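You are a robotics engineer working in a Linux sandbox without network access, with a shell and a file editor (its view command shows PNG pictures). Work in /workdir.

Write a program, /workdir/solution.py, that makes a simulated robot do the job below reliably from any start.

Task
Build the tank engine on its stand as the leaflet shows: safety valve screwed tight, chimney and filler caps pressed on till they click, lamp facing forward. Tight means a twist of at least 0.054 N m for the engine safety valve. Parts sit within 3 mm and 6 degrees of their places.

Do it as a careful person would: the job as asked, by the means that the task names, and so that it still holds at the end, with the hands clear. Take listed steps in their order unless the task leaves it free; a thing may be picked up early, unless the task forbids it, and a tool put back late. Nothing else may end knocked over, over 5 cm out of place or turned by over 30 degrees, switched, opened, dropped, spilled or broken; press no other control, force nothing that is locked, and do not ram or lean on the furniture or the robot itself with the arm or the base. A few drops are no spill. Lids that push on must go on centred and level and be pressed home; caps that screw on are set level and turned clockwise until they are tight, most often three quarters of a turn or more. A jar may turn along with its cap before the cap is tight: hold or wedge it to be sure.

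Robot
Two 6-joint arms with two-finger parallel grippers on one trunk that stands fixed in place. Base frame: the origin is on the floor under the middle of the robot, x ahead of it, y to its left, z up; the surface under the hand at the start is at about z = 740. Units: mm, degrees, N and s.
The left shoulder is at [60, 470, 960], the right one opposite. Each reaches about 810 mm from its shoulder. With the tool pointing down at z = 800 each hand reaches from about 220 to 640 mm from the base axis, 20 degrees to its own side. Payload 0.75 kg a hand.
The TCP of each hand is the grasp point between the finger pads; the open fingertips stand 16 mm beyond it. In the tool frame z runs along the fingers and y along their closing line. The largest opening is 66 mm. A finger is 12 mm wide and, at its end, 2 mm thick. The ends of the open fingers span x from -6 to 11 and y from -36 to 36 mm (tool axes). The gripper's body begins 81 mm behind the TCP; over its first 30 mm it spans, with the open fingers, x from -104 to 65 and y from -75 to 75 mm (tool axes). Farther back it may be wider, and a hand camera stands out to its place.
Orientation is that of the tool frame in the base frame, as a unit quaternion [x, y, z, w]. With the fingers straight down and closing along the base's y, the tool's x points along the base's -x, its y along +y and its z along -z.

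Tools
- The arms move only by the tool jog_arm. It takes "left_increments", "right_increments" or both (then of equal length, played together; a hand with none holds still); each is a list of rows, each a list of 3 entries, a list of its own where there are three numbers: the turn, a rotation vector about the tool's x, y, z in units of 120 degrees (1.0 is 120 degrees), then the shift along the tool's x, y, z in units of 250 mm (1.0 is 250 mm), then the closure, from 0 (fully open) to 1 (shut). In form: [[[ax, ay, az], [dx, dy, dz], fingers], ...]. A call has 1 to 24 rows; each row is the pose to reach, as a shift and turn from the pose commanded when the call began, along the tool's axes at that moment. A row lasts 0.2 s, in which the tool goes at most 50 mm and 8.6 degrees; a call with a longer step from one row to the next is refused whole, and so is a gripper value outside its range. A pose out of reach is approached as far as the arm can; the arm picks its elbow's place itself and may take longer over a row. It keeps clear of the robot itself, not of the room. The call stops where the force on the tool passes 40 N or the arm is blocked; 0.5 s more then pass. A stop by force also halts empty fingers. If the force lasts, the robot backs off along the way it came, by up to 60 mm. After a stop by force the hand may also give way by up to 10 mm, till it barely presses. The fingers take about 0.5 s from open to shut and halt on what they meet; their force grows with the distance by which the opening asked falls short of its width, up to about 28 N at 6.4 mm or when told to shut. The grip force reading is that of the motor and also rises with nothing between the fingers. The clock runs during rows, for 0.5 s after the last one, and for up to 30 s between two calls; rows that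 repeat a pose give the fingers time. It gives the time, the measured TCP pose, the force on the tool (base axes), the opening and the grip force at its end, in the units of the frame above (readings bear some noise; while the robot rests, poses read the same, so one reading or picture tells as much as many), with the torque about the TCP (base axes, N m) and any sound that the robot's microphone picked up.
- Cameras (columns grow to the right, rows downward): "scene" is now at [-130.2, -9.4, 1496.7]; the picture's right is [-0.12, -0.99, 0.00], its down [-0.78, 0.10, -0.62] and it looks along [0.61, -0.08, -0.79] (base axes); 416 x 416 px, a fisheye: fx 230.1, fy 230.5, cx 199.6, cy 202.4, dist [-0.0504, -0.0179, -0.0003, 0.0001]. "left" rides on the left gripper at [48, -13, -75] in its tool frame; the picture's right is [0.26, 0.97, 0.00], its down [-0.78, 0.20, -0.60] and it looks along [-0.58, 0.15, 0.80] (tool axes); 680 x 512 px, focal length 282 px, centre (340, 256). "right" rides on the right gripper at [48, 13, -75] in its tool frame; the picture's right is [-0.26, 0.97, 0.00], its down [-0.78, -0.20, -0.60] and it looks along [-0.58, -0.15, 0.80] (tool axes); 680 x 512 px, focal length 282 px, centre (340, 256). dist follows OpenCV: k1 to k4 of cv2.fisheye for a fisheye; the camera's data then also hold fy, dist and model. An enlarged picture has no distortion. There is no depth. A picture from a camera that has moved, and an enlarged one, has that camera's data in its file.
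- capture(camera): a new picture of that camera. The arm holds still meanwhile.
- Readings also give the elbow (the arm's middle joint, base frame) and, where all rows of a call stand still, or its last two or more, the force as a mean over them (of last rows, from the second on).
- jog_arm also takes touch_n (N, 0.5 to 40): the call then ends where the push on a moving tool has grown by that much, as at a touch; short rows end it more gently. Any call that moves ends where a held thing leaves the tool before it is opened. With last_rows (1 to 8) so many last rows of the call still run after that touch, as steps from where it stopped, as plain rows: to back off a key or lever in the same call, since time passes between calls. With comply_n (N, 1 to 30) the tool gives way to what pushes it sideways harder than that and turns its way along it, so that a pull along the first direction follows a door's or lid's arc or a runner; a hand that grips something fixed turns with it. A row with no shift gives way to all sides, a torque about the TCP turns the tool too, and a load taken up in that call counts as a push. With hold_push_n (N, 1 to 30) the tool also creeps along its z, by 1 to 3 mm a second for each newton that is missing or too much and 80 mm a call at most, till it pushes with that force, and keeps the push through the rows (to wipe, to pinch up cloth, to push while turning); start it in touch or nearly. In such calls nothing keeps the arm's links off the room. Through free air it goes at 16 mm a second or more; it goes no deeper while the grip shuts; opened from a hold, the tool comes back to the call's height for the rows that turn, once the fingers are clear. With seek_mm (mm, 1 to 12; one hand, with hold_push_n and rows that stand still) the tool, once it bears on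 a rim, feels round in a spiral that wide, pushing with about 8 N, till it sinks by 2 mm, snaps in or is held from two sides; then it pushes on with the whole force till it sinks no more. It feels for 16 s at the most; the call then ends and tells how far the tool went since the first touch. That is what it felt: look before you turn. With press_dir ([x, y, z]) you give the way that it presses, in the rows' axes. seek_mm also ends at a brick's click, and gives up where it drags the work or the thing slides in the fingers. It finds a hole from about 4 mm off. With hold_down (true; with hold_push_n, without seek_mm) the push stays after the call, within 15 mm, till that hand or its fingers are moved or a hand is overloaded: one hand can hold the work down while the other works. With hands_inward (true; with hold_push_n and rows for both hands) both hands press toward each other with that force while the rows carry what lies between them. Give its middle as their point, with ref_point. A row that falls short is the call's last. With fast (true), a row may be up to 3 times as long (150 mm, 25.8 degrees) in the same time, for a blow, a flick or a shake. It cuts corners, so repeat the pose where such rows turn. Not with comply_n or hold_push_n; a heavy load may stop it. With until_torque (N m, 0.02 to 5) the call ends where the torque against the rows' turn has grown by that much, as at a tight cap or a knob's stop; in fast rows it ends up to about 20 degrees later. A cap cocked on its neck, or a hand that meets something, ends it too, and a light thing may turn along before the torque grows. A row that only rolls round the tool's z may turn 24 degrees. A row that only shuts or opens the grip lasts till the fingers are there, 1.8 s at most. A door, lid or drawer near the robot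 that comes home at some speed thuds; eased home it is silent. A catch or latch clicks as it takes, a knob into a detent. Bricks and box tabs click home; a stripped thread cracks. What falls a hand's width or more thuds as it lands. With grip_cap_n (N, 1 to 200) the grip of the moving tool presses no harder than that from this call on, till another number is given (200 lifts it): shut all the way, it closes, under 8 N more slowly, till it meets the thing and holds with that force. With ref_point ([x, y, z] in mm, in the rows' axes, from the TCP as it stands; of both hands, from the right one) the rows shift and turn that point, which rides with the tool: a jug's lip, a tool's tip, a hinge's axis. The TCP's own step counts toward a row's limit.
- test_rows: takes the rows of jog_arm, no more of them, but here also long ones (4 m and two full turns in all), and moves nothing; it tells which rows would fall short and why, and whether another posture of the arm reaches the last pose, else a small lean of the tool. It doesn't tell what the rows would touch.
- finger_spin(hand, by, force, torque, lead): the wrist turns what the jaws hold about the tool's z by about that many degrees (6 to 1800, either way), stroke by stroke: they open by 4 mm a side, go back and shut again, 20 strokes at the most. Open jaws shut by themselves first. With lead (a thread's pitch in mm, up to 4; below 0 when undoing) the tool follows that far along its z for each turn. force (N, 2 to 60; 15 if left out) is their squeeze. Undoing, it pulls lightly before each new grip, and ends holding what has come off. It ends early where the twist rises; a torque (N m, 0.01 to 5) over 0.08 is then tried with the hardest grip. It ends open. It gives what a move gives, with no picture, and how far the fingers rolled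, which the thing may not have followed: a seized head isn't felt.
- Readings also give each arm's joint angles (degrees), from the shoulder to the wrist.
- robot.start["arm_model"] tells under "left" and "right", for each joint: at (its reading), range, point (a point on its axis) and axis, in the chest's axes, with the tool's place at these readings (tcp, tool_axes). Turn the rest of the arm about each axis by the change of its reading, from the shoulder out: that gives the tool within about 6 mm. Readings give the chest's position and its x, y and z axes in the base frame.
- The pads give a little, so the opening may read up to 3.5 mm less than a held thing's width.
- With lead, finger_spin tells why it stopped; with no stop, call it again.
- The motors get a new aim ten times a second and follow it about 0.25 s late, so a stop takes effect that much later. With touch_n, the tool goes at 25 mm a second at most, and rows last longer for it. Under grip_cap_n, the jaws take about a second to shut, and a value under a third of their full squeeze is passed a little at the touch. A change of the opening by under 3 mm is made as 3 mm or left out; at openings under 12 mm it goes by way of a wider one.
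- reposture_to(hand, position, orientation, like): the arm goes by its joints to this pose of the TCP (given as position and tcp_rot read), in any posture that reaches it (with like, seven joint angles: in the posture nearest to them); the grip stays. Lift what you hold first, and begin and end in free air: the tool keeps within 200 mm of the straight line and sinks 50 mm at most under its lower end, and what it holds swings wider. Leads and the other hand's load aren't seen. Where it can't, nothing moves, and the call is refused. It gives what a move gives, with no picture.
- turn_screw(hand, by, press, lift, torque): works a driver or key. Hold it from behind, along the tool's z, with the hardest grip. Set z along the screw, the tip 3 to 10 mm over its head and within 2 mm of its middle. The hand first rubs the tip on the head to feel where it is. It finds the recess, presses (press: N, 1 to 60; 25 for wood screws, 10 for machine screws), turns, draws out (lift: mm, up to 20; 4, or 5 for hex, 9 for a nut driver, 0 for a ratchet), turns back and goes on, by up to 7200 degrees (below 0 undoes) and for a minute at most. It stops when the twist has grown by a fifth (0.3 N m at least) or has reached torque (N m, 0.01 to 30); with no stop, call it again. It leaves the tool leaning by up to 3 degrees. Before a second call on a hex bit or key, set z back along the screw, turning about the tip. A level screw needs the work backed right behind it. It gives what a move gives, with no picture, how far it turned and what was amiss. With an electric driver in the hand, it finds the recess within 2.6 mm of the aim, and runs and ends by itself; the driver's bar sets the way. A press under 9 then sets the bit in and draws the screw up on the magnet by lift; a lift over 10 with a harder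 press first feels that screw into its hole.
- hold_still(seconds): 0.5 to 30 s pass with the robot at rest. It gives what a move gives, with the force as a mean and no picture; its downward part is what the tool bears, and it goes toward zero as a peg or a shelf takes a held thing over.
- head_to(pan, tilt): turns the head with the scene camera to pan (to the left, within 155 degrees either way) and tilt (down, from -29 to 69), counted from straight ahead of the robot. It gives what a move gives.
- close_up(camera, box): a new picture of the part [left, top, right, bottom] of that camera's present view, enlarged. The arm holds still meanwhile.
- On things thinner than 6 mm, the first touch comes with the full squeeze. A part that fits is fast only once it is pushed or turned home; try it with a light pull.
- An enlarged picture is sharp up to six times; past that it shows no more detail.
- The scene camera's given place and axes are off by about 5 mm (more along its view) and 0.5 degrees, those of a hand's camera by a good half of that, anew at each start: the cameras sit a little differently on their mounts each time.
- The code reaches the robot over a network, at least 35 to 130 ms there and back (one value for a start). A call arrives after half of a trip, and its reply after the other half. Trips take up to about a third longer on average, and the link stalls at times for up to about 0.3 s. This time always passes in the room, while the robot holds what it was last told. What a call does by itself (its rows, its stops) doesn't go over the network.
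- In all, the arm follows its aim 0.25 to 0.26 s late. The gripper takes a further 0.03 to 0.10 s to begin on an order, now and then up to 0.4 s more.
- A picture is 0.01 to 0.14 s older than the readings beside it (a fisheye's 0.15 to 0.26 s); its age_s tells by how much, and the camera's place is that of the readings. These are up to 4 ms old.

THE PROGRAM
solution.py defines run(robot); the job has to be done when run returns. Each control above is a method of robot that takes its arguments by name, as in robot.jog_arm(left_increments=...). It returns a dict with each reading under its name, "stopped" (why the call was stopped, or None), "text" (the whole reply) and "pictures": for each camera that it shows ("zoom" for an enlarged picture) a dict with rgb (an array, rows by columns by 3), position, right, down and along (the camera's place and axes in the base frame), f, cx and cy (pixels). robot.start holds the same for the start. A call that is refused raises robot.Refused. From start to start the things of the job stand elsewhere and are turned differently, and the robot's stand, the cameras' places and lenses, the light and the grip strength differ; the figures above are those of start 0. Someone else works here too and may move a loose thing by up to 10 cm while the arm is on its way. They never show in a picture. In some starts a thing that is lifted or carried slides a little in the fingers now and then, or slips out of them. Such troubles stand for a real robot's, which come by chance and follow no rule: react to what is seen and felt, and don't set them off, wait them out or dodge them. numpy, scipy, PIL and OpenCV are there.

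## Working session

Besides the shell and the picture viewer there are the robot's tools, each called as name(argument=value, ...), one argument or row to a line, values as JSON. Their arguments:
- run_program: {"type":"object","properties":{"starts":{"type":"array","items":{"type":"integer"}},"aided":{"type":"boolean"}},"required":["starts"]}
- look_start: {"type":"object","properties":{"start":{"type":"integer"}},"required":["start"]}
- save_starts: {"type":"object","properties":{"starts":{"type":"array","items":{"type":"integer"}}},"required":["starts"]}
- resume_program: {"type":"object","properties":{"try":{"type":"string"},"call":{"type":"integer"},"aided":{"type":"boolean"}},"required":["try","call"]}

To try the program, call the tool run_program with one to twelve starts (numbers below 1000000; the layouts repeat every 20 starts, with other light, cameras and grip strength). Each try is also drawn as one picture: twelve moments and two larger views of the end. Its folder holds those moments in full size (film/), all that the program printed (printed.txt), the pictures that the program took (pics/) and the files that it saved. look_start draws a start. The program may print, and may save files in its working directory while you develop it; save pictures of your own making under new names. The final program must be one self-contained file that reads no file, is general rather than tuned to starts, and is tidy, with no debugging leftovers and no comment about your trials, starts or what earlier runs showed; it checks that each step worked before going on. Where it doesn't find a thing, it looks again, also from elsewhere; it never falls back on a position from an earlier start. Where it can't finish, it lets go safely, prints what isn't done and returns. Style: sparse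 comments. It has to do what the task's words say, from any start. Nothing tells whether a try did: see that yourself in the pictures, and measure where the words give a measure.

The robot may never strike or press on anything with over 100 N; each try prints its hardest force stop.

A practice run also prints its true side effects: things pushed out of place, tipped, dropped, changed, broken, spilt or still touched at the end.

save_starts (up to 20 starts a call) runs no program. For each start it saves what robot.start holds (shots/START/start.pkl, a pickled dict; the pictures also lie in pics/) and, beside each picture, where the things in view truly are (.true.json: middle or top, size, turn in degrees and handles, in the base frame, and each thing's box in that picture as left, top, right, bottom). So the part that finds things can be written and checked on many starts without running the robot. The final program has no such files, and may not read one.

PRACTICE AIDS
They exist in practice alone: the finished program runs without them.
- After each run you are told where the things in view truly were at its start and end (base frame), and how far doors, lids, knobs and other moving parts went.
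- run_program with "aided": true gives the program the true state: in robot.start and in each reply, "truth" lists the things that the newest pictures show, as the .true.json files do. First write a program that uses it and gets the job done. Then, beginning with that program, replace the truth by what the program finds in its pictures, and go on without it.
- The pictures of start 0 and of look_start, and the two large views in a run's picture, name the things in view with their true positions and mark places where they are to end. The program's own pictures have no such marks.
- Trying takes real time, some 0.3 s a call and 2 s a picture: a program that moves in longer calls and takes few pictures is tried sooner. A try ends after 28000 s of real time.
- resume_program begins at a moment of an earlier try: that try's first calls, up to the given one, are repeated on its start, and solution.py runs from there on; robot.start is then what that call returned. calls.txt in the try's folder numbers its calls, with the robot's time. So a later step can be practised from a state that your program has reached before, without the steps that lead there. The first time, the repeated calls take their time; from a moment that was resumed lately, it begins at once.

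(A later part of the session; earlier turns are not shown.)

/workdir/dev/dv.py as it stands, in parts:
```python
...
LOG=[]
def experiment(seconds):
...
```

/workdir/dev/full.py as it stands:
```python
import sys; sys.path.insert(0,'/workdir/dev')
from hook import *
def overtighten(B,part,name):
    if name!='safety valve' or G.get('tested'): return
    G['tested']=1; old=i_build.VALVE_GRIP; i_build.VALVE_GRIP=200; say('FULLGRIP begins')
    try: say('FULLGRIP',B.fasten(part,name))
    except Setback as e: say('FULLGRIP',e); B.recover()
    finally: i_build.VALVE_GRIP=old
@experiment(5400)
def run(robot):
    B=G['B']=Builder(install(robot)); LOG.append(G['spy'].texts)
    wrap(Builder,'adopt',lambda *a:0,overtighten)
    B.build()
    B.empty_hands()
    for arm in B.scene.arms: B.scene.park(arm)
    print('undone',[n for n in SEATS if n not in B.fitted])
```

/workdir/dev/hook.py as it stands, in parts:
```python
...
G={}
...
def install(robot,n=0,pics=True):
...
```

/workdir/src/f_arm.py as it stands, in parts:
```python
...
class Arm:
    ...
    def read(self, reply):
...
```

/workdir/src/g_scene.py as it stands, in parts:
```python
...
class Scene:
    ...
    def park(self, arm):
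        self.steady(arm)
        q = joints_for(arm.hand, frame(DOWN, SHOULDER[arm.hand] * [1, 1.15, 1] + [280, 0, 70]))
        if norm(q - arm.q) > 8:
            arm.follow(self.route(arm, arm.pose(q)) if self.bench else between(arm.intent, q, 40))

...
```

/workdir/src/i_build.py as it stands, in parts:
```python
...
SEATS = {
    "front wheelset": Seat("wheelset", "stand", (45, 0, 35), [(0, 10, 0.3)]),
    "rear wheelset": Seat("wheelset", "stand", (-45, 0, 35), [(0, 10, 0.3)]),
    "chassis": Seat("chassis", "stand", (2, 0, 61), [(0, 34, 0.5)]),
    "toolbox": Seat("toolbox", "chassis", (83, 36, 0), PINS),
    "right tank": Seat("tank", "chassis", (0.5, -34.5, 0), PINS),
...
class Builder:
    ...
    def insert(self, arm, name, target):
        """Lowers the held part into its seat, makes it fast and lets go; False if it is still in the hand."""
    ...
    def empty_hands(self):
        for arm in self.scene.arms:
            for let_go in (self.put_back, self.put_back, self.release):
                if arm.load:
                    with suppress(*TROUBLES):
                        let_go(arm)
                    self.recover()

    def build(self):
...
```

run_program(
  starts=[49],
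  aided=true,
)

```text
start 49: the program ran to its end; ended at 181 s after 161 calls; force stops 0; side effects: none; picture: runs/035_start49/film.png
truly, at the start (base frame, mm): wheelset middle [369.0, 203.0, 770.0], turned 136.0 degrees; wheelset middle [445.0, 317.0, 765.0], turned 40.0 degrees; engine chassis middle [400.0, -78.0, 770.0], turned -94.0 degrees; side tank middle [460.0, 195.0, 767.0], turned -90.0 degrees; side tank middle [515.0, 195.0, 767.0], turned -89.0 degrees; smokebox middle [590.0, 174.0, 784.0], turned -86.0 degrees; engine boiler middle [750.0, 218.0, 773.0], turned -123.0 degrees; gas tank middle [673.0, -337.0, 764.0], turned -44.0 degrees; engine cab middle [564.0, -320.0, 791.0], turned -45.0 degrees; coal bunker middle [323.0, -238.0, 766.0], turned 84.0 degrees; cab roof middle [359.0, -362.0, 761.0], turned -65.0 degrees; steam dome middle [441.0, -315.0, 762.0], turned -97.0 degrees; sand dome middle [476.0, -382.0, 760.0], turned 84.0 degrees; head lamp middle [632.0, 30.0, 761.0], turned -60.0 degrees; footplate toolbox middle [316.0, -176.0, 749.0], turned -74.0 degrees; engine safety valve middle [582.0, 277.0, 757.0], turned 46.0 degrees
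truly, at the end (base frame, mm): wheelset middle [369.0, 203.0, 770.0], turned 136.0 degrees; wheelset middle [443.0, 315.0, 765.0], turned 41.0 degrees; engine chassis middle [400.0, -78.0, 770.0], turned -94.0 degrees; side tank middle [460.0, 195.0, 767.0], turned -90.0 degrees; side tank middle [515.0, 195.0, 767.0], turned -89.0 degrees; smokebox middle [590.0, 174.0, 784.0], turned -86.0 degrees; engine boiler middle [750.0, 218.0, 773.0], turned -123.0 degrees; engine cab middle [560.0, -321.0, 791.0], turned -41.0 degrees; coal bunker middle [322.0, -238.0, 766.0], turned 85.0 degrees; cab roof middle [359.0, -362.0, 761.0], turned -65.0 degrees; steam dome middle [441.0, -315.0, 762.0], turned -97.0 degrees; head lamp middle [632.0, 30.0, 761.0], turned -60.0 degrees; footplate toolbox middle [316.0, -176.0, 749.0], turned -74.0 degrees; engine safety valve middle [582.0, 277.0, 757.0], turned 46.0 degrees; engine chimney middle [677.0, -135.0, 750.0], turned -147.0 degrees; erecting stand middle [530.0, -80.0, 766.0], turned -90.0 degrees
new q3 38 [-12.  -5.   3.]
   [-11.  -5.  13.] [ 0. -0. -0.] 0.2 [ 0. -0. -0.]
   [-11.  -4.  17.] [ 0. -0.  0.] 0.2 [ 0. -0. -0.]
   [ 1.  1. 22.] [-0.   0.1  0. ] 0.2 [ 0. -0. -0.]
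   [ 1.  1. 25.] [-0.1  0.1  0. ] 0.3 [ 0. -0. -0.]
   [-11.  -5.  26.] [-0.  -0.1  0. ] 0.4 [ 0. -0. -0.]
   [-5. -1. 31.] [ 0.1  0.  -0.1] 0.4 [ 0. -0. -0.]
   [-0.  0.  8.] [ 0.1 -0.1 -0. ] 0.4 [ 0. -0. -0.]
old q3 37 [3. 0. 2.]
   [ 0. -0. 12.] [-0.2 -0.  -0.9] 0.3 [ 0. -0. -1.]
   [-0. -2. 17.] [-0.2 -0.  -0.9] 0.5 [ 0. -0. -1.]
   [ 6.  2. 20.] [-0.3  0.1 -0.9] 0.6 [ 0. -0. -1.]
   [12.  4. 26.] [-0.3  0.  -0.8] 0.6 [ 0. -0. -1.]
   [13.  5. 26.] [-0.2  0.2 -1. ] 0.5 [ 0. -0. -1.]
   [-11.  -5.  -0.] [8.  3.9 5.1] 2.0 [8. 4. 5.]
new q3 42 [ 0. -0.  2.]
   [ 0. -2. 14.] [-0.2 -2.3  0.2] 0.2 [ 0. -0. -0.]
   [-6. -4. 15.] [-0.  -0.4 -1.2] 0.3 [-0. -0. -1.]
   [17.  7. 21.] [-0.1  1.2 -0.4] 0.2 [ 0. -0. -0.]
   [20.  8. 26.] [ 0.   1.  -1.1] 0.2 [ 0. -1. -0.]
   [20.  7. 30.] [-0.   2.3 -0.9] 0.2 [ 0. -1. -0.]
   [-15.  -6.   3.] [-0.3 -0.1 -0.6] 0.1 [-0. -0. -0.]
old q3 42 [-6. -2.  2.]
   [-6. -2. 14.] [ 0.5 -0.2 -0.3] 0.2 [ 1.  0. -0.]
   [ 4.  1. 16.] [ 0.5 -0.3 -0.4] 0.2 [ 1. -0. -0.]
   [23.  8. 23.] [ 0.6 -0.6 -1. ] 0.4 [ 1. -0. -0.]
   [10.  4. 21.] [ 0.4 -0.5  0.3] 0.3 [ 1. -0. -0.]
   [-13.  -7.  23.] [ 0.5 -0.3 -0.4] 0.3 [ 1. -0. -0.]
   [4. 2. 9.] [ 0.5 -0.5 -0.4] 0.1 [ 1. -0. -0.]
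new q3 49 [-10.  -2.   6.]
   [-9. -4. 14.] [ 0.1 -0.1 -0.1] 0.1 [ 0. -0. -0.]
   [ 1.  2. 22.] [ 0.2 -0.2 -0.3] 0.1 [ 0. -0. -0.]
   [ 4.  2. 27.] [ 0.2 -0.3 -0.3] 0.1 [ 0. -0. -0.]
   [ 1.  0. 26.] [ 0.2 -0.3 -0.3] 0.1 [ 0. -0. -0.]
   [ 1.  1. 31.] [ 0.2 -0.3 -0.3] 0.1 [ 0. -0. -0.]
   [ 2.  2. 11.] [ 0.2 -0.1 -0.2] 0.5 [ 0. -0. -0.]
old q3 49 [-10.  -5.   3.]
   [ 4.  2. 13.] [ 0.4 -0.  -0.1] 0.2 [ 0. -0. -0.]
   [ 6.  1. 16.] [ 0.4 -0.1 -0. ] 0.4 [ 0. -0. -0.]
   [16.  6. 21.] [ 0.5 -0.1 -0.1] 0.4 [ 0. -0. -0.]
   [11.  3. 22.] [ 0.5 -0.1 -0.3] 0.6 [ 1. -0. -0.]
   [-0. -2. 23.] [ 0.5 -0.1 -0.3] 0.6 [ 1. -0. -0.]
   [-4. -2.  1.] [3.  1.7 0. ] 1.0 [3. 2. 0.]
```

```bash
cd /workdir; python3 - <<'E'
s=open('/workdir/dev/full.py').read()
open('/workdir/dev/full.py','w').write('''import sys; sys.path.insert(0,'/workdir/dev')
from hook import *
@experiment(5400)
def run(robot):
    B=G['B']=Builder(install(robot)); LOG.append(G['spy'].texts)
    B.build()
    B.empty_hands()
    for arm in B.scene.arms: B.scene.park(arm)
    print('undone',[n for n in SEATS if n not in B.fitted])
''')
E
cat /tmp/p0.txt /tmp/p1.txt | grep -v "^{" | cut -c1-500
```

```text
0 [ 530. -180.] 81s [chimney:R10/19/24] [leftfille:R10/20/20] [cab:R5/5/5] [smokebox:(+0.2 -3.6)R11/43/43] [lamp:R10/25/25] safetyval:L22/47/5,R6/50/40
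2 [530.  20.] 44s [leftfille:L8/20/20] [cab:R6/10/10] [lamp:R9/35/35]
4 [ 480. -130.] 42s [chimney:R9/33/55] [safetyval:R12/11/15] [smokebox:(+0.7 -1.1)L24/43/40] lamp:R22/3/6,L16/35/55,L1/25/25
6 [480.  20.] 127s [chimney:R9/3/3] [leftfille:R9/20/20,R15/30/30] [gastank:R5/20/20] [safetyval:R24/43/40] [smokebox:(+0.0 -2.7)L16/40/40]
8 [480. -30.] 46s [leftfille:L10/35/35] [cab:R10/30/30] [safetyval:L15/50/40] [smokebox:(+0.3 -4.7)L9/42/41]
10 [480. -30.] 99s [chimney:R10/31/50] [leftfille:L8/20/20,R9/10/10] [safetyval:L13/12/20] [smokebox:(-0.8 -2.5)L5/5/5] [lamp:R6/25/25]
12 [530.  20.] 73s [leftfille:cab>R6/0/0,R9/30/30] [safetyval:L13/20/5] [lamp:L8/30/30]
14 [ 530. -180.] 79s [chimney:R11/29/19] [leftfille:R11/18/25] [cab:R5/5/5] [smokebox:(+1.0 -3.2)R20/52/52] [lamp:FAIL] lamp:FAIL
1 [530. -80.] 103s [leftfille:R8/0/0,R9/20/20] [safetyval:boiler>(-0.2 -0.2)L17/23/23,L22/34/5] [lamp:R6/10/10]
3 [530. -30.] 98s [chimney:cab>R5/10/10,R11/43/39] [leftfille:L11/40/40] [gastank:R6/20/20] [safetyval:L13/11/5] [lamp:L8/40/40] chassis:(+0.2 -4.4)R17/30/25,(-1.2 +1.3)R10/45/45
5 [480.  70.] 76s [chimney:R11/34/9] [leftfille:L8/25/25] [safetyval:L12/0/30] [smokebox:(-0.7 -3.9)L5/10/10] [lamp:R7/10/10] boiler:(+0.1 -0.6)L21/36/55,(-0.3 -1.5)L9/40/50,(-3.7 -0.3)L2/20/20
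7 [530.  20.] 50s [cab:R6/15/15] [smokebox:(+0.7 -3.4)L19/45/45]
9 [530. -80.] 66s [chimney:R12/41/7] [leftfille:R25/40/40] [lamp:L10/45/45] boiler:(+2.1 -1.2)L34/48/48,(-1.0 +0.1)R5/35/35
11 [530.  20.] 15s [safetyval:L16/31/30]
13 [480.  70.] 84s [chimney:L13/31/19] [leftfille:cab>R6/10/10,R15/45/45] [smokebox:(-0.3 -1.9)L10/14/19] [lamp:L6/10/10]
15 [480. -30.] 58s [chimney:R10/22/22] [safetyval:L12/15/15] [lamp:L7/40/40]
17 [530. -80.] 52s [leftfille:R10/25/25] [safetyval:L25/43/40] smokebox:(+0.5 -2.3)L17/50/50,(-1.9 -0.2)L2/41/41
19 [480.  70.] 76s [chimney:R9/36/50] [leftfille:R8/5/5] [safetyval:L15/32/35]
```

```bash
cd /workdir; cat /tmp/p0.txt /tmp/p1.txt | tail -60; ps aux | grep plan.py | head; cat dev/plan.py
```

```text
{'chassis': 132, 'cab': 1418, 'boiler': 4897, 'tank': 2136, 'roof': 998, 'smokebox': 3864, 'bunker': 576, 'gas tank': 216, 'wheelset': 14, 'chimney': 486, 'steam dome': 72, 'toolbox': 432, 'sand dome': 72, 'valve': 444, 'lamp': 6326, 'cap': 888} 5.143520819
0 [ 530. -180.] 81s [chimney:R10/19/24] [leftfille:R10/20/20] [cab:R5/5/5] [smokebox:(+0.2 -3.6)R11/43/43] [lamp:R10/25/25] safetyval:L22/47/5,R6/50/40
2 [530.  20.] 44s [leftfille:L8/20/20] [cab:R6/10/10] [lamp:R9/35/35]
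4 [ 480. -130.] 42s [chimney:R9/33/55] [safetyval:R12/11/15] [smokebox:(+0.7 -1.1)L24/43/40] lamp:R22/3/6,L16/35/55,L1/25/25
6 [480.  20.] 127s [chimney:R9/3/3] [leftfille:R9/20/20,R15/30/30] [gastank:R5/20/20] [safetyval:R24/43/40] [smokebox:(+0.0 -2.7)L16/40/40]
8 [480. -30.] 46s [leftfille:L10/35/35] [cab:R10/30/30] [safetyval:L15/50/40] [smokebox:(+0.3 -4.7)L9/42/41]
10 [480. -30.] 99s [chimney:R10/31/50] [leftfille:L8/20/20,R9/10/10] [safetyval:L13/12/20] [smokebox:(-0.8 -2.5)L5/5/5] [lamp:R6/25/25]
12 [530.  20.] 73s [leftfille:cab>R6/0/0,R9/30/30] [safetyval:L13/20/5] [lamp:L8/30/30]
14 [ 530. -180.] 79s [chimney:R11/29/19] [leftfille:R11/18/25] [cab:R5/5/5] [smokebox:(+1.0 -3.2)R20/52/52] [lamp:FAIL] lamp:FAIL
{'chassis': 132, 'cab': 1418, 'boiler': 4897, 'tank': 2136, 'roof': 998, 'smokebox': 3864, 'bunker': 576, 'gas tank': 216, 'wheelset': 14, 'chimney': 486, 'steam dome': 72, 'toolbox': 432, 'sand dome': 72, 'valve': 444, 'lamp': 6326, 'cap': 888} 4.669864149
1 [530. -80.] 103s [leftfille:R8/0/0,R9/20/20] [safetyval:boiler>(-0.2 -0.2)L17/23/23,L22/34/5] [lamp:R6/10/10]
3 [530. -30.] 98s [chimney:cab>R5/10/10,R11/43/39] [leftfille:L11/40/40] [gastank:R6/20/20] [safetyval:L13/11/5] [lamp:L8/40/40] chassis:(+0.2 -4.4)R17/30/25,(-1.2 +1.3)R10/45/45
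5 [480.  70.] 76s [chimney:R11/34/9] [leftfille:L8/25/25] [safetyval:L12/0/30] [smokebox:(-0.7 -3.9)L5/10/10] [lamp:R7/10/10] boiler:(+0.1 -0.6)L21/36/55,(-0.3 -1.5)L9/40/50,(-3.7 -0.3)L2/20/20
7 [530.  20.] 50s [cab:R6/15/15] [smokebox:(+0.7 -3.4)L19/45/45]
9 [530. -80.] 66s [chimney:R12/41/7] [leftfille:R25/40/40] [lamp:L10/45/45] boiler:(+2.1 -1.2)L34/48/48,(-1.0 +0.1)R5/35/35
11 [530.  20.] 15s [safetyval:L16/31/30]
13 [480.  70.] 84s [chimney:L13/31/19] [leftfille:cab>R6/10/10,R15/45/45] [smokebox:(-0.3 -1.9)L10/14/19] [lamp:L6/10/10]
15 [480. -30.] 58s [chimney:R10/22/22] [safetyval:L12/15/15] [lamp:L7/40/40]
17 [530. -80.] 52s [leftfille:R10/25/25] [safetyval:L25/43/40] smokebox:(+0.5 -2.3)L17/50/50,(-1.9 -0.2)L2/41/41
19 [480.  70.] 76s [chimney:R9/36/50] [leftfille:R8/5/5] [safetyval:L15/32/35]
agent    11753  0.0  0.0   4320  2600 ?        S    14:33   0:00 grep plan.py
import sys; sys.path.insert(0,'/workdir/dev')
from reg import *
from i_build import *
class Fake: pass
def mkbuilder(s):
    r=Fake(); r.start=pickle.load(open(f'/workdir/shots/{s}/start.pkl','rb')); Bd=Builder(r); S=Bd.scene
    R=pickle.load(open(f'/workdir/dev/reg/{s}.pkl','rb')); B=[Body(k,SHAPES[k],T) for k,T in R['B']]
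    S.bench=B[0]; S.table=Body('table',SHAPES['table'],S.bench.T); S.floors=[S.table]+[Body(k,SHAPES[k],S.bench.T) for k in('board','fixtures')]+[Body('platform',SHAPES['platform'],np.eye(4))]
    S.leaflet=Body('leaflet',SHAPES['leaflet'],S.bench.T@frame(about('z',-90),[0,-210,-9])); S.loose=B[1:]
    for b in S.loose: b.T=shift(0,0,-np.clip(gap_below(b,[S.bench,S.table]),-5,5))@b.T; b.sights=[UP]*3
    Bd.fitted['stand']=S.bench
    for a in S.arms: a.errors[0]=-float(os.environ.get('BACK',0))
    return Bd
def mkscene(s): return mkbuilder(s).scene
def ov(leg,P): return overload(leg.arm.hand,leg.arm.joints(P@leg.grasp),W[0])
W=[0]
def desc(leg): return ('(%+.1f %+.1f)'%(ov(leg,leg.source),ov(leg,leg.target)) if W[0]>.2 else '')+'%s%.0f/%.0f/%.0f'%(leg.arm.hand[0].upper(),leg.cost,angle((leg.source@leg.grasp)[:3,2],-UP),angle((leg.target@leg.grasp)[:3,2],-UP))
class Stop(Exception): pass
def simulate(B,verbose=7):
    S=B.scene; msg=[]
    def take(part,leg,force=0): B.got=(part,leg); raise Stop
    B.take=take; B.shove=lambda p:False
    for name,early in [(n,False) for n in WHEELSETS]+[(n,True) for n in list(SEATS)[:2:-1]]+[(n,False) for n in list(SEATS)[2:]]:
        kind=SEATS[name].kind; m=[]; cost=0
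        for n in range(6):
            parts=[p for p in S.loose if p.kind==kind and (not early or S.behind_engine(p.middle))]
            if not parts: break
            try: B.fetch(parts,name,early)
            except Stop: part,leg=B.got
            except Setback: m.append('FAIL'); leg=None; part=parts[0]; cost=99; break
            W[0]=WEIGHTS.get(part.kind,0); part.T=leg.target; m.append((part.kind+'>' if part.kind!=kind else '')+desc(leg)); cost=max(cost,leg.cost)
            if leg.final: break
        if not early:
            if not parts: part=Body(kind,SHAPES[kind],np.eye(4)); S.loose.append(part)
            part.T=B.seat_pose(name); B.adopt(part,name)
        if len(m)>2 or cost>verbose or m and early: msg.append(('[%s:%s]' if early else '%s:%s')%(name.replace(' ','')[:9],','.join(m)))
    return ' '.join(msg)
if __name__=='__main__':
  t0=time.process_time(); print({k:len(grasps(k).tool) for k in KIT},time.process_time()-t0)
  for s in map(int,sys.argv[1:]):
    B=mkbuilder(s); t0=time.process_time(); m=simulate(B,15)
    print(s,B.scene.bench.T[:2,3].round(),'%.0fs'%(time.process_time()-t0),m,flush=True)
    import resource; print('  MB',resource.getrusage(0).ru_maxrss//1024) if os.environ.get('MEM') else 0
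```

```bash
cd /workdir; wc src/*; cat src/h_plan.py
```

```text
      0       0       0 src/__pycache__
    144     649    4868 src/a_base.py
    153     931    7794 src/b_shape.py
    200    1454   10400 src/c_models.py
    312    2091   16237 src/d_vision.py
    331    2140   17445 src/e_search.py
    311    1962   16333 src/f_arm.py
    405    2625   21889 src/g_scene.py
    290    2359   16974 src/h_plan.py
    453    2674   23161 src/i_build.py
   2599   16885  135101 total
from g_scene import *


# ---------------------------------------------------------------- ways to hold a part

TIP = np.array([2.8, 0, 17.0])
Grasps = namedtuple("Grasps", "tool width cost")
# Where on the pad a part is met: aside of its middle line and behind its tip, and a cost.
BITES = ((0, 5.5, 0), (0, 3, 0.6), (3, 3, 1.6), (-3, 3, 1.6))
PLAIN = ("wheelset", "chassis", "toolbox", "sand dome", "steam dome", "bunker", "gas tank", "cab")


def level_axis(degrees):
    return about("z", degrees)[:, 1]


def rolled_axis(degrees):
    return about("x", degrees)[:, 1]


def pinches(kind):
    """Where a part can be pinched: the middle, the closing line, the width there and a cost."""
    X, Y, Z = np.eye(3)
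    turns, rolls = range(0, 180, 15), (0, -12, 12, -24, 24, -36, 36, -48, 48)
    return {
        "wheelset": [((0, 0, 0), X, 7, 0)],
        "chassis": [((3, s * 31, -3.5), Y, 30, 0) for s in SIDES],
        "toolbox": [((0, 0, 9), Y, 15.5, 0), ((0, 0, 9), X, 30.5, 0.3), ((0, 0, 9), Z, 17.6, 1)],
        "tank": [((x, 0, 19), Y, 21, abs(x) / 25) for x in (-42, -28, -14, 0, 14, 28, 42)]
                + [((40, 0, 32.5), level_axis(a), 7.7, 8) for a in (45, 90, 135)] + [((0, 0, 14.5), Z, 29, 2)],
        "lamp": [((0, 0, 13), level_axis(a), 14, 0) for a in range(-45, 46, 15)] + [((0, 0, 12.5), Z, 25, 2)]
                + [((0.7, 0, 13), level_axis(a), 16, 1.5) for a in range(60, 121, 15)] + [((0, 0, 3.5), level_axis(a), 14, 2) for a in turns],
        "smokebox": [((0, 0, 36), rolled_axis(a), 48, abs(a) / 30) for a in rolls]
                    + [((2, y, z), X, 39.5, 1) for y, z in ((0, 51), (11, 36), (-11, 36))]
                    + [((0, 0, z), level_axis(a), 9.6, z / 2 - 30) for z in (65.5, 67.5) for a in turns],
        "boiler": [((x, 0, 36), rolled_axis(a), 42, toll + abs(a) / 30) for x, toll in ((-27, 9), (-6, 0), (9, 0.4)) for a in rolls]
                  + [((3, 0, 62), level_axis(a), 13, 3) for a in turns] + [((3, 0, 41), Z, 52, 3)],
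        "valve": [((0, 0, 14), Y, 16, 0), ((0, 0, 18), Y, 16, 0.3), ((0, 0, 2.5), Y, 16, 3), ((0, 0, 8.5), Z, 30.6, 2)],
        "sand dome": [((0, 0, 9), Y, 20.8, 0)],
        "steam dome": [((0, 0, 11), Y, 24.9, 0)],
        "bunker": [((0, y, 25), X, 18.5, abs(y) / 25) for y in (-16, 0, 16)] + [((0, 0, 22), Y, 60, 1.5)],
        "gas tank": [((0, 0, z), Y, 25.5, abs(z - 26) / 25) for z in (18, 26, 33)],
        "cab": [((0, y, z), X, 45, abs(y) / 25) for y, z in ((0, 74), (0, 58), (-9, 74), (9, 74), (-30, 45), (30, 45))]
               + [((x, s * 42.75, 79), Y, 2.5, 4) for x in (-9, 0, 9) for s in SIDES]
               + [((s * 21.25, 0, 77), X, 2.5, 3) for s in SIDES] + [((x, s * 43, 21.4), Z, 42.8, 4) for x in (-4, 0, 4) for s in SIDES],
        "roof": [((0, 0, 20), X, 17.8, 0), ((0, 0, 20), Y, 17.8, 0.3)] + [((0, y, 10), X, 53, 1 + abs(y) / 25) for y in (-20, 0, 20)],
        "cap": [((0, 0, 6.5), Y, 15, 0), ((0, 0, 8.5), Y, 15, 0.6), ((0, 0, 10.3), Y, 15, 1.5), ((0, 0, 6.1), Z, 12.3, 2)],
        "chimney": [((0, 0, z), Y, 15.5, abs(z - 26) / 20) for z in (16, 24, 31)] + [((0, 0, 44), Y, 21.6, 2), ((0, 0, 24), Z, 48, 3)],
    }[kind]


@cache
def grasps(kind):
    """Poses of the tool in a part's frame at which the pads, and nothing else, meet the part."""
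    part, found = Body(kind, SHAPES[kind], np.eye(4)), []
    for middle, axis, width, cost in pinches(kind):
        x = unit(np.cross(axis, UP if abs(axis[2]) < 0.9 else [1, 0, 0]))
        flips = [axis] if kind in ROUND and not axis[2] else [axis, -axis]
        leans = np.arange(-180, 180, 5.0)
        if kind == "wheelset" or kind in ROUND and axis[2]:
            leans = leans[np.abs(leans) < (16 if kind == "wheelset" else 6)]
        for y in flips:
            z = rot(np.multiply.outer(leans, axis)) @ np.cross(x, -axis)
            R = np.stack([np.cross(y, z), np.broadcast_to(y, z.shape), z], -1)
            for aside, bite, toll in BITES[:4 if kind == "cap" else 1 if kind in PLAIN else 2]:
                T = frame(R, middle - R @ (TIP + [aside, 0, -bite]))
                T = T[hand_gaps(T, width + 2.4, [part], 3.0) > -0.6] if width < 63 else T
                T = T[pad_gaps(T, width, part) > -0.7]
                found += [(pose, width, cost + toll) for pose in T]
    return Grasps(*map(np.array, zip(*found)))


def pad_gaps(T, width, part):
    points = hand_points(T, width)[:, HAND_POINTS[:, 2] > -12]
    return gaps(points, np.zeros(points.shape[1]), [part], 3.0)


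# ---------------------------------------------------------------- plans to bring a part to its place

Leg = namedtuple("Leg", "cost arm grasp width spare source target final")
PICK_SPARE, DROP_SPARE, REGRASP = 11, 4, 4
HAVENS = np.array([(290, 0), (370, 0)] + [(x, s * y) for s in SIDES for x, y in ((390, 130), (420, 330), (560, 260))])
CELL = 4


def strain(arm, T, rise, weight=0, slack=0):
    """How awkward tool poses are for an arm, also when raised; infinite where it can't take them."""
    cost = (angle(T[..., :3, 2], -UP) / 45) ** 2 + (angle(T[..., :3, :3] @ arm.camera.local[:3, 2], -UP) / 70) ** 2
    for q, spare in ((arm.joints(T), slack), (arm.joints(shift(0, 0, rise) @ T), slack + 5)):
        room = np.minimum(q - Q_LOW, Q_HIGH - q)
        cost = cost + np.maximum(1 - room / [5, 10, 26 + 30 * weight, 15, 12, 10], 0) ** 2 @ [1, 1, 2.5, 1, 1, 1]
        cost = np.where((room + np.multiply.outer(spare, [0.5, 0.1, 1, 0.5, 0.3, 0.5])).min(-1) > 0, cost, np.inf)
    if weight > 0.2:
        cost = cost + 5 * np.maximum(overload(arm.hand, arm.joints(T), weight) + 0.2, 0)
    wrist = (T[..., :3, 3] - WRIST * T[..., :3, 2] - SHOULDER[arm.hand])[..., :2]
    return np.where(norm(wrist) > 200, cost, np.inf)


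def crowding(gap):
    cost = 0.5 * np.maximum(1 - gap / 12, 0) + 3 * np.maximum(1 - gap / 4, 0) ** 2 + 8 * np.maximum(0.5 - gap, 0)
    return np.where(gap > -1.2, cost, np.inf)


def cheapest(options):
    """Of some tuples of arrays that begin with a cost for each arm and grasp, the entries of least cost."""
    columns = [np.array(column) for column in zip(*options)]
    best = (columns[0].argmin(0), *np.indices(columns[0].shape[1:]))
    return [column[best] for column in columns]


def stances(kind, inverted):
    """Poses, on a top at height 0, in which a part may be put down on its way; upside down only if it is so already."""
    turns, heights = rests(SHAPES[kind])
    if kind == "wheelset":
        return [shift(0, 0, 21)]
    poses = [] if kind == "valve" else [shift(0, 0, -SHAPES[kind].low[2])]
    ups = turns[np.argmin(np.abs(turns[:, 2, 2])), 2:] if kind in ROUND else np.vstack([np.eye(3)[:2], -np.eye(3)[:2]])
    for up in [*(() if kind in ("chassis", "roof") else ups), *[-UP] * inverted]:
        k = np.argmax(turns[:, 2] @ up)
        if angle(turns[k, 2], up) < 16:
            poses.append(frame(turns[k], heights[k] * UP - turns[k] @ SHAPES[kind].middle))
    return poses


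def floor_plan(scene, obstacles):
    """Cells of the board and the table, with their distance from any thing and from any edge."""
    low, size = np.array([-620, -200]), (110, 310)
    taken, edges = np.zeros(size, np.uint8), np.ones(size, np.uint8)

    def outline(corners):
        return cv2.convexHull(np.int32(np.round((corners[:, :2] - low) / CELL)))

    for body in obstacles:
        corners = apply(inv(scene.bench.T) @ body.T, body.shape.corners)
        if body.kind in ("table", "board"):
            cv2.polylines(edges, [outline(corners)], True, 0)
        else:
            for piece in np.split(corners, body.shape.first_corner[1:]):
                cv2.fillConvexPoly(taken, outline(piece), 1)
    x, y = np.meshgrid(low[0] + CELL * np.arange(size[1]), low[1] + CELL * np.arange(size[0]))
    level = np.where((np.abs(x) < 380) & (np.abs(y - 45) < 155), 0, -9)
    return np.stack([x, y, level], -1), [CELL * cv2.distanceTransform(free, cv2.DIST_L2, 5) for free in (1 - taken, edges)]


class Planner:
    """Finds the cheapest chain of picks and put-downs, by either arm, that ends at a part's seat.

    Ghosts are the parts that will be on the engine by the time this one is due."""

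    def __init__(self, scene, part, seat, rise, ghosts):
        self.scene, self.part, self.seat, self.rise = scene, part, seat, rise
        self.twins, self.weight = symmetries(part.kind, 48), WEIGHTS.get(part.kind, 0)
        self.obstacles, self.ghosts = scene.obstacles(part), ghosts
        self.holder = next((arm for arm in scene.arms if arm.load is part), None)
        self.grasps = grasps(part.kind)
        if self.holder:
            held = inv(part.local)[None], [self.holder.width], [np.inf]
            self.grasps = Grasps(*map(np.concatenate, zip(self.grasps, held)))

    def holds(self, pose, spare, rise, obstacles, wanted=True, sweep=0):
        """For each arm and grasp: the least cost of it on the part at a pose, and the twin of that pose that gives it.

        With a sweep, so many twins to either side count too. The grasp that a hand has now is judged leniently."""
        tool, width, toll = self.grasps
        poses = pose @ self.twins
        T = poses[None] @ tool[:, None]
        steep = (T[..., 2, 2] < -0.25) & np.reshape(wanted, (-1, 1))
        cost = np.full((2,) + steep.shape, np.inf)
        for k, arm in enumerate(self.scene.arms):
            cost[k, steep] = strain(arm, T[steep], rise, self.weight, 3 * np.isinf(toll)[np.nonzero(steep)[0]])
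        able = np.isfinite(cost).any(0)
        g = np.nonzero(able)[0]
        cost[:, able] += crowding(hand_gaps(T[able], np.minimum(width + spare, OPEN)[g], obstacles, 12.0) + np.isinf(toll)[g])
        cost = np.max([np.roll(cost, step, 2) for step in range(-sweep, sweep + 1)], 0)
        return cost.min(2), poses[cost.argmin(2)]

    def picks(self, obstacles, shunned=()):
        """For each arm and grasp: the least cost of picking the part up, the pose that it's taken for, and the spare opening.

        Where no good grasp is in reach, the pads may twist a light part into one."""
        part, found = self.part, []
        tries = [(0, PICK_SPARE, 0), (0, 5, 1.5)] + [(s * a, PICK_SPARE + a / 3, 2 + a / 8) for a in (12, 24, 36, 48) for s in SIDES]
        for twist, spare, toll in tries[:2 if part.kind == "chassis" or not self.scene.grounds(part) else None]:
            if found and min(cost.min() for cost, *_ in found) < toll + 2.5:
                break
            cost, poses = self.holds(turned(part.T, about("z", twist), part.middle), spare, 15, obstacles)
            k, g = np.nonzero(np.isfinite(cost))
            T = poses[k, g] @ self.grasps.tool[g]
            if twist:
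                cost[k, g] += crowding(hand_gaps(T, np.minimum(self.grasps.width[g] + spare, OPEN), [part], 4.0))
            for arm, failed in shunned:
                cost[k, g] += 5 * (k == self.scene.arms.index(arm)) * (np.sum(T[:, :3, :3] * failed[:3, :3], (1, 2)) > 2.9)
            found.append((cost + toll + self.grasps.cost, poses, np.full(cost.shape, spare)))
        return cheapest(found)

    def drops(self, seat, obstacles):
        """For each arm and grasp: the least cost of bringing the part to its seat, and the pose that it has there.

        The valve needs room for a stroke. A cap may be let go of higher up, or aslant, on its neck."""
        tries = [(np.eye(4), 0, 0)]
        if self.part.kind == "valve":
            tries = [(np.eye(4), 6, 0), (np.eye(4), 4, 1.5), (np.eye(4), 2, 5)]
        if self.part.kind == "cap":
            tries += [(frame(about("x", a), 2.5 * UP), 0, 1.5 + a ** 2 / 36) for a in (0, 6, -6, 12, -12)]
        found = []
        for change, sweep, toll in tries:
            cost, poses = self.holds(seat @ change, 10 if sweep else DROP_SPARE, self.rise, obstacles, sweep=sweep)
            found.append((cost + toll, poses))
        return cheapest(found)

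    def in_place(self):
        """How to take hold of the part again where it stands in its socket, or None."""
        cost, poses = self.drops(self.part.T, self.obstacles)
        k, g = np.unravel_index((cost + self.grasps.cost).argmin(), cost.shape)
        leg = Leg(cost[k, g], self.scene.arms[k], self.grasps.tool[g], self.grasps.width[g], 10, poses[k, g], poses[k, g], True)
        return leg if np.isfinite(leg.cost) else None

    def blocker(self):
        """A loose part that makes this one much harder to pick up, or None."""
        loose = [other for other in self.scene.loose if other is not self.part]
        crowded = self.picks(self.obstacles)[0].min()
        if crowded > 9:
            cost, poses, spares = self.picks([body for body in self.obstacles if body not in loose])
            k, g = np.unravel_index(cost.argmin(), cost.shape)
            if cost[k, g] < crowded - 7:
                T, opening = (poses[k, g] @ self.grasps.tool[g])[None], min(self.grasps.width[g] + spares[k, g], OPEN)
                return min(loose, key=lambda other: hand_gaps(T, opening, [other])[0])
        return None

    def stages(self):
        """Poses for putting the part down, with the cost of each arm and grasp there, heeding only the top below."""
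        scene, (tool, width, _) = self.scene, self.grasps
        floor = Body("board", SHAPES["board"], np.eye(4))
        cells, (room, inland) = floor_plan(scene, self.obstacles + self.ghosts)
        places = apply(scene.bench.T, cells)
        remote = norm(places[None, ..., :2] - HAVENS[:, None, None])
        room[scene.behind_engine(places)] = 0
        for stance in stances(self.part.kind, bool(self.part.T[2, 2] < -0.8)):
            upright = self.part.kind in ROUND and abs(stance[2, 2]) > 0.99
            local = (stance @ self.twins)[None] @ tool[:, None]
            cost = np.full(local.shape[:2], np.inf)
            steep = local[..., 2, 2] < -0.5
            cost[steep] = crowding(hand_gaps(local[steep], np.minimum(width + PICK_SPARE, OPEN)[np.nonzero(steep)[0]], [floor], 12.0))
            g, s = np.nonzero(np.isfinite(cost))
            for yaw in frame(about("z", np.arange(0, 1 if upright else 360, 20))) if len(g) else ():
                foot = np.round(apply(yaw @ stance, hull_corners(self.part.shape))[:, :2] / CELL).astype(np.int32)
                middle = np.abs(foot).max()
                kernel = cv2.fillConvexPoly(np.zeros((2 * middle + 1,) * 2, np.uint8), cv2.convexHull(foot + middle), 1)
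                clear, level = (cv2.erode(x, kernel, borderValue=0) for x in (room, inland))
                worth = np.where((clear > 10) & (level > 6), np.minimum(clear, 55) + np.minimum(level, 20), -np.inf) - 0.6 * remote
                for k in {np.argmax(w) for w in worth if np.isfinite(w.max())}:
                    pose = scene.bench.T @ shift(cells.reshape(-1, 3)[k]) @ yaw
                    costs = np.full((2, len(tool)), np.inf, np.float32)
                    for row, arm in zip(costs, scene.arms):
                        np.minimum.at(row, g, strain(arm, pose @ local[g, s], 15, self.weight) + cost[g, s])
                    yield pose @ stance, costs + np.float32(max(1 - clear.ravel()[k] / 40, 0))

    def first_leg(self, shunned=(), early=False):
        """What to do next with the part, or None; early, it only goes to where it can be fetched from later."""
        scene, grasp, later = self.scene, self.grasps, self.obstacles + self.ghosts
        if self.holder:
            first = np.full((2, len(grasp.tool)), np.inf)
            first[scene.arms.index(self.holder), -1] = 0
            sources, spares = np.broadcast_to(self.part.T, first.shape + (4, 4)), np.full(first.shape, PICK_SPARE)
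        else:
            first, sources, spares = self.picks(self.obstacles, shunned)

        def leg(entry, targets, rest, final):
            k, g = np.unravel_index((first + entry).argmin(), first.shape)
            return Leg(first[k, g] + entry[k, g] + rest, scene.arms[k], grasp.tool[g], grasp.width[g], spares[k, g],
                       sources[k, g], targets[k, g], final)

        last, targets = self.drops(self.seat, later)
        best = leg(last, targets, np.inf if early else 0, True)
        stages = list(self.stages()) if best.cost > (25 if self.holder else 10) and np.isfinite(first).any() else []
        costs, checked = np.float32([cost for _, cost in stages]), {}
        for _ in range(80 if stages else 0):
            onward = last
            for _ in range(3):
                rest = (costs + np.float32(grasp.cost + onward)).min((1, 2)) + REGRASP
                onward = np.minimum(last, (costs + rest[:, None, None]).min(0))
            total = (np.float32(first) + costs).min((1, 2)) + rest
            i = total.argmin()
            if not total[i] < best.cost:
                break
            if i in checked:
                best = leg(costs[i], checked[i], rest[i], False)
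                break
            costs[i], checked[i] = self.holds(stages[i][0], PICK_SPARE, 15, later, np.isfinite(costs[i]).any(0))
        return best if np.isfinite(best.cost) else Nonewc: src/__pycache__: Is a directory
```

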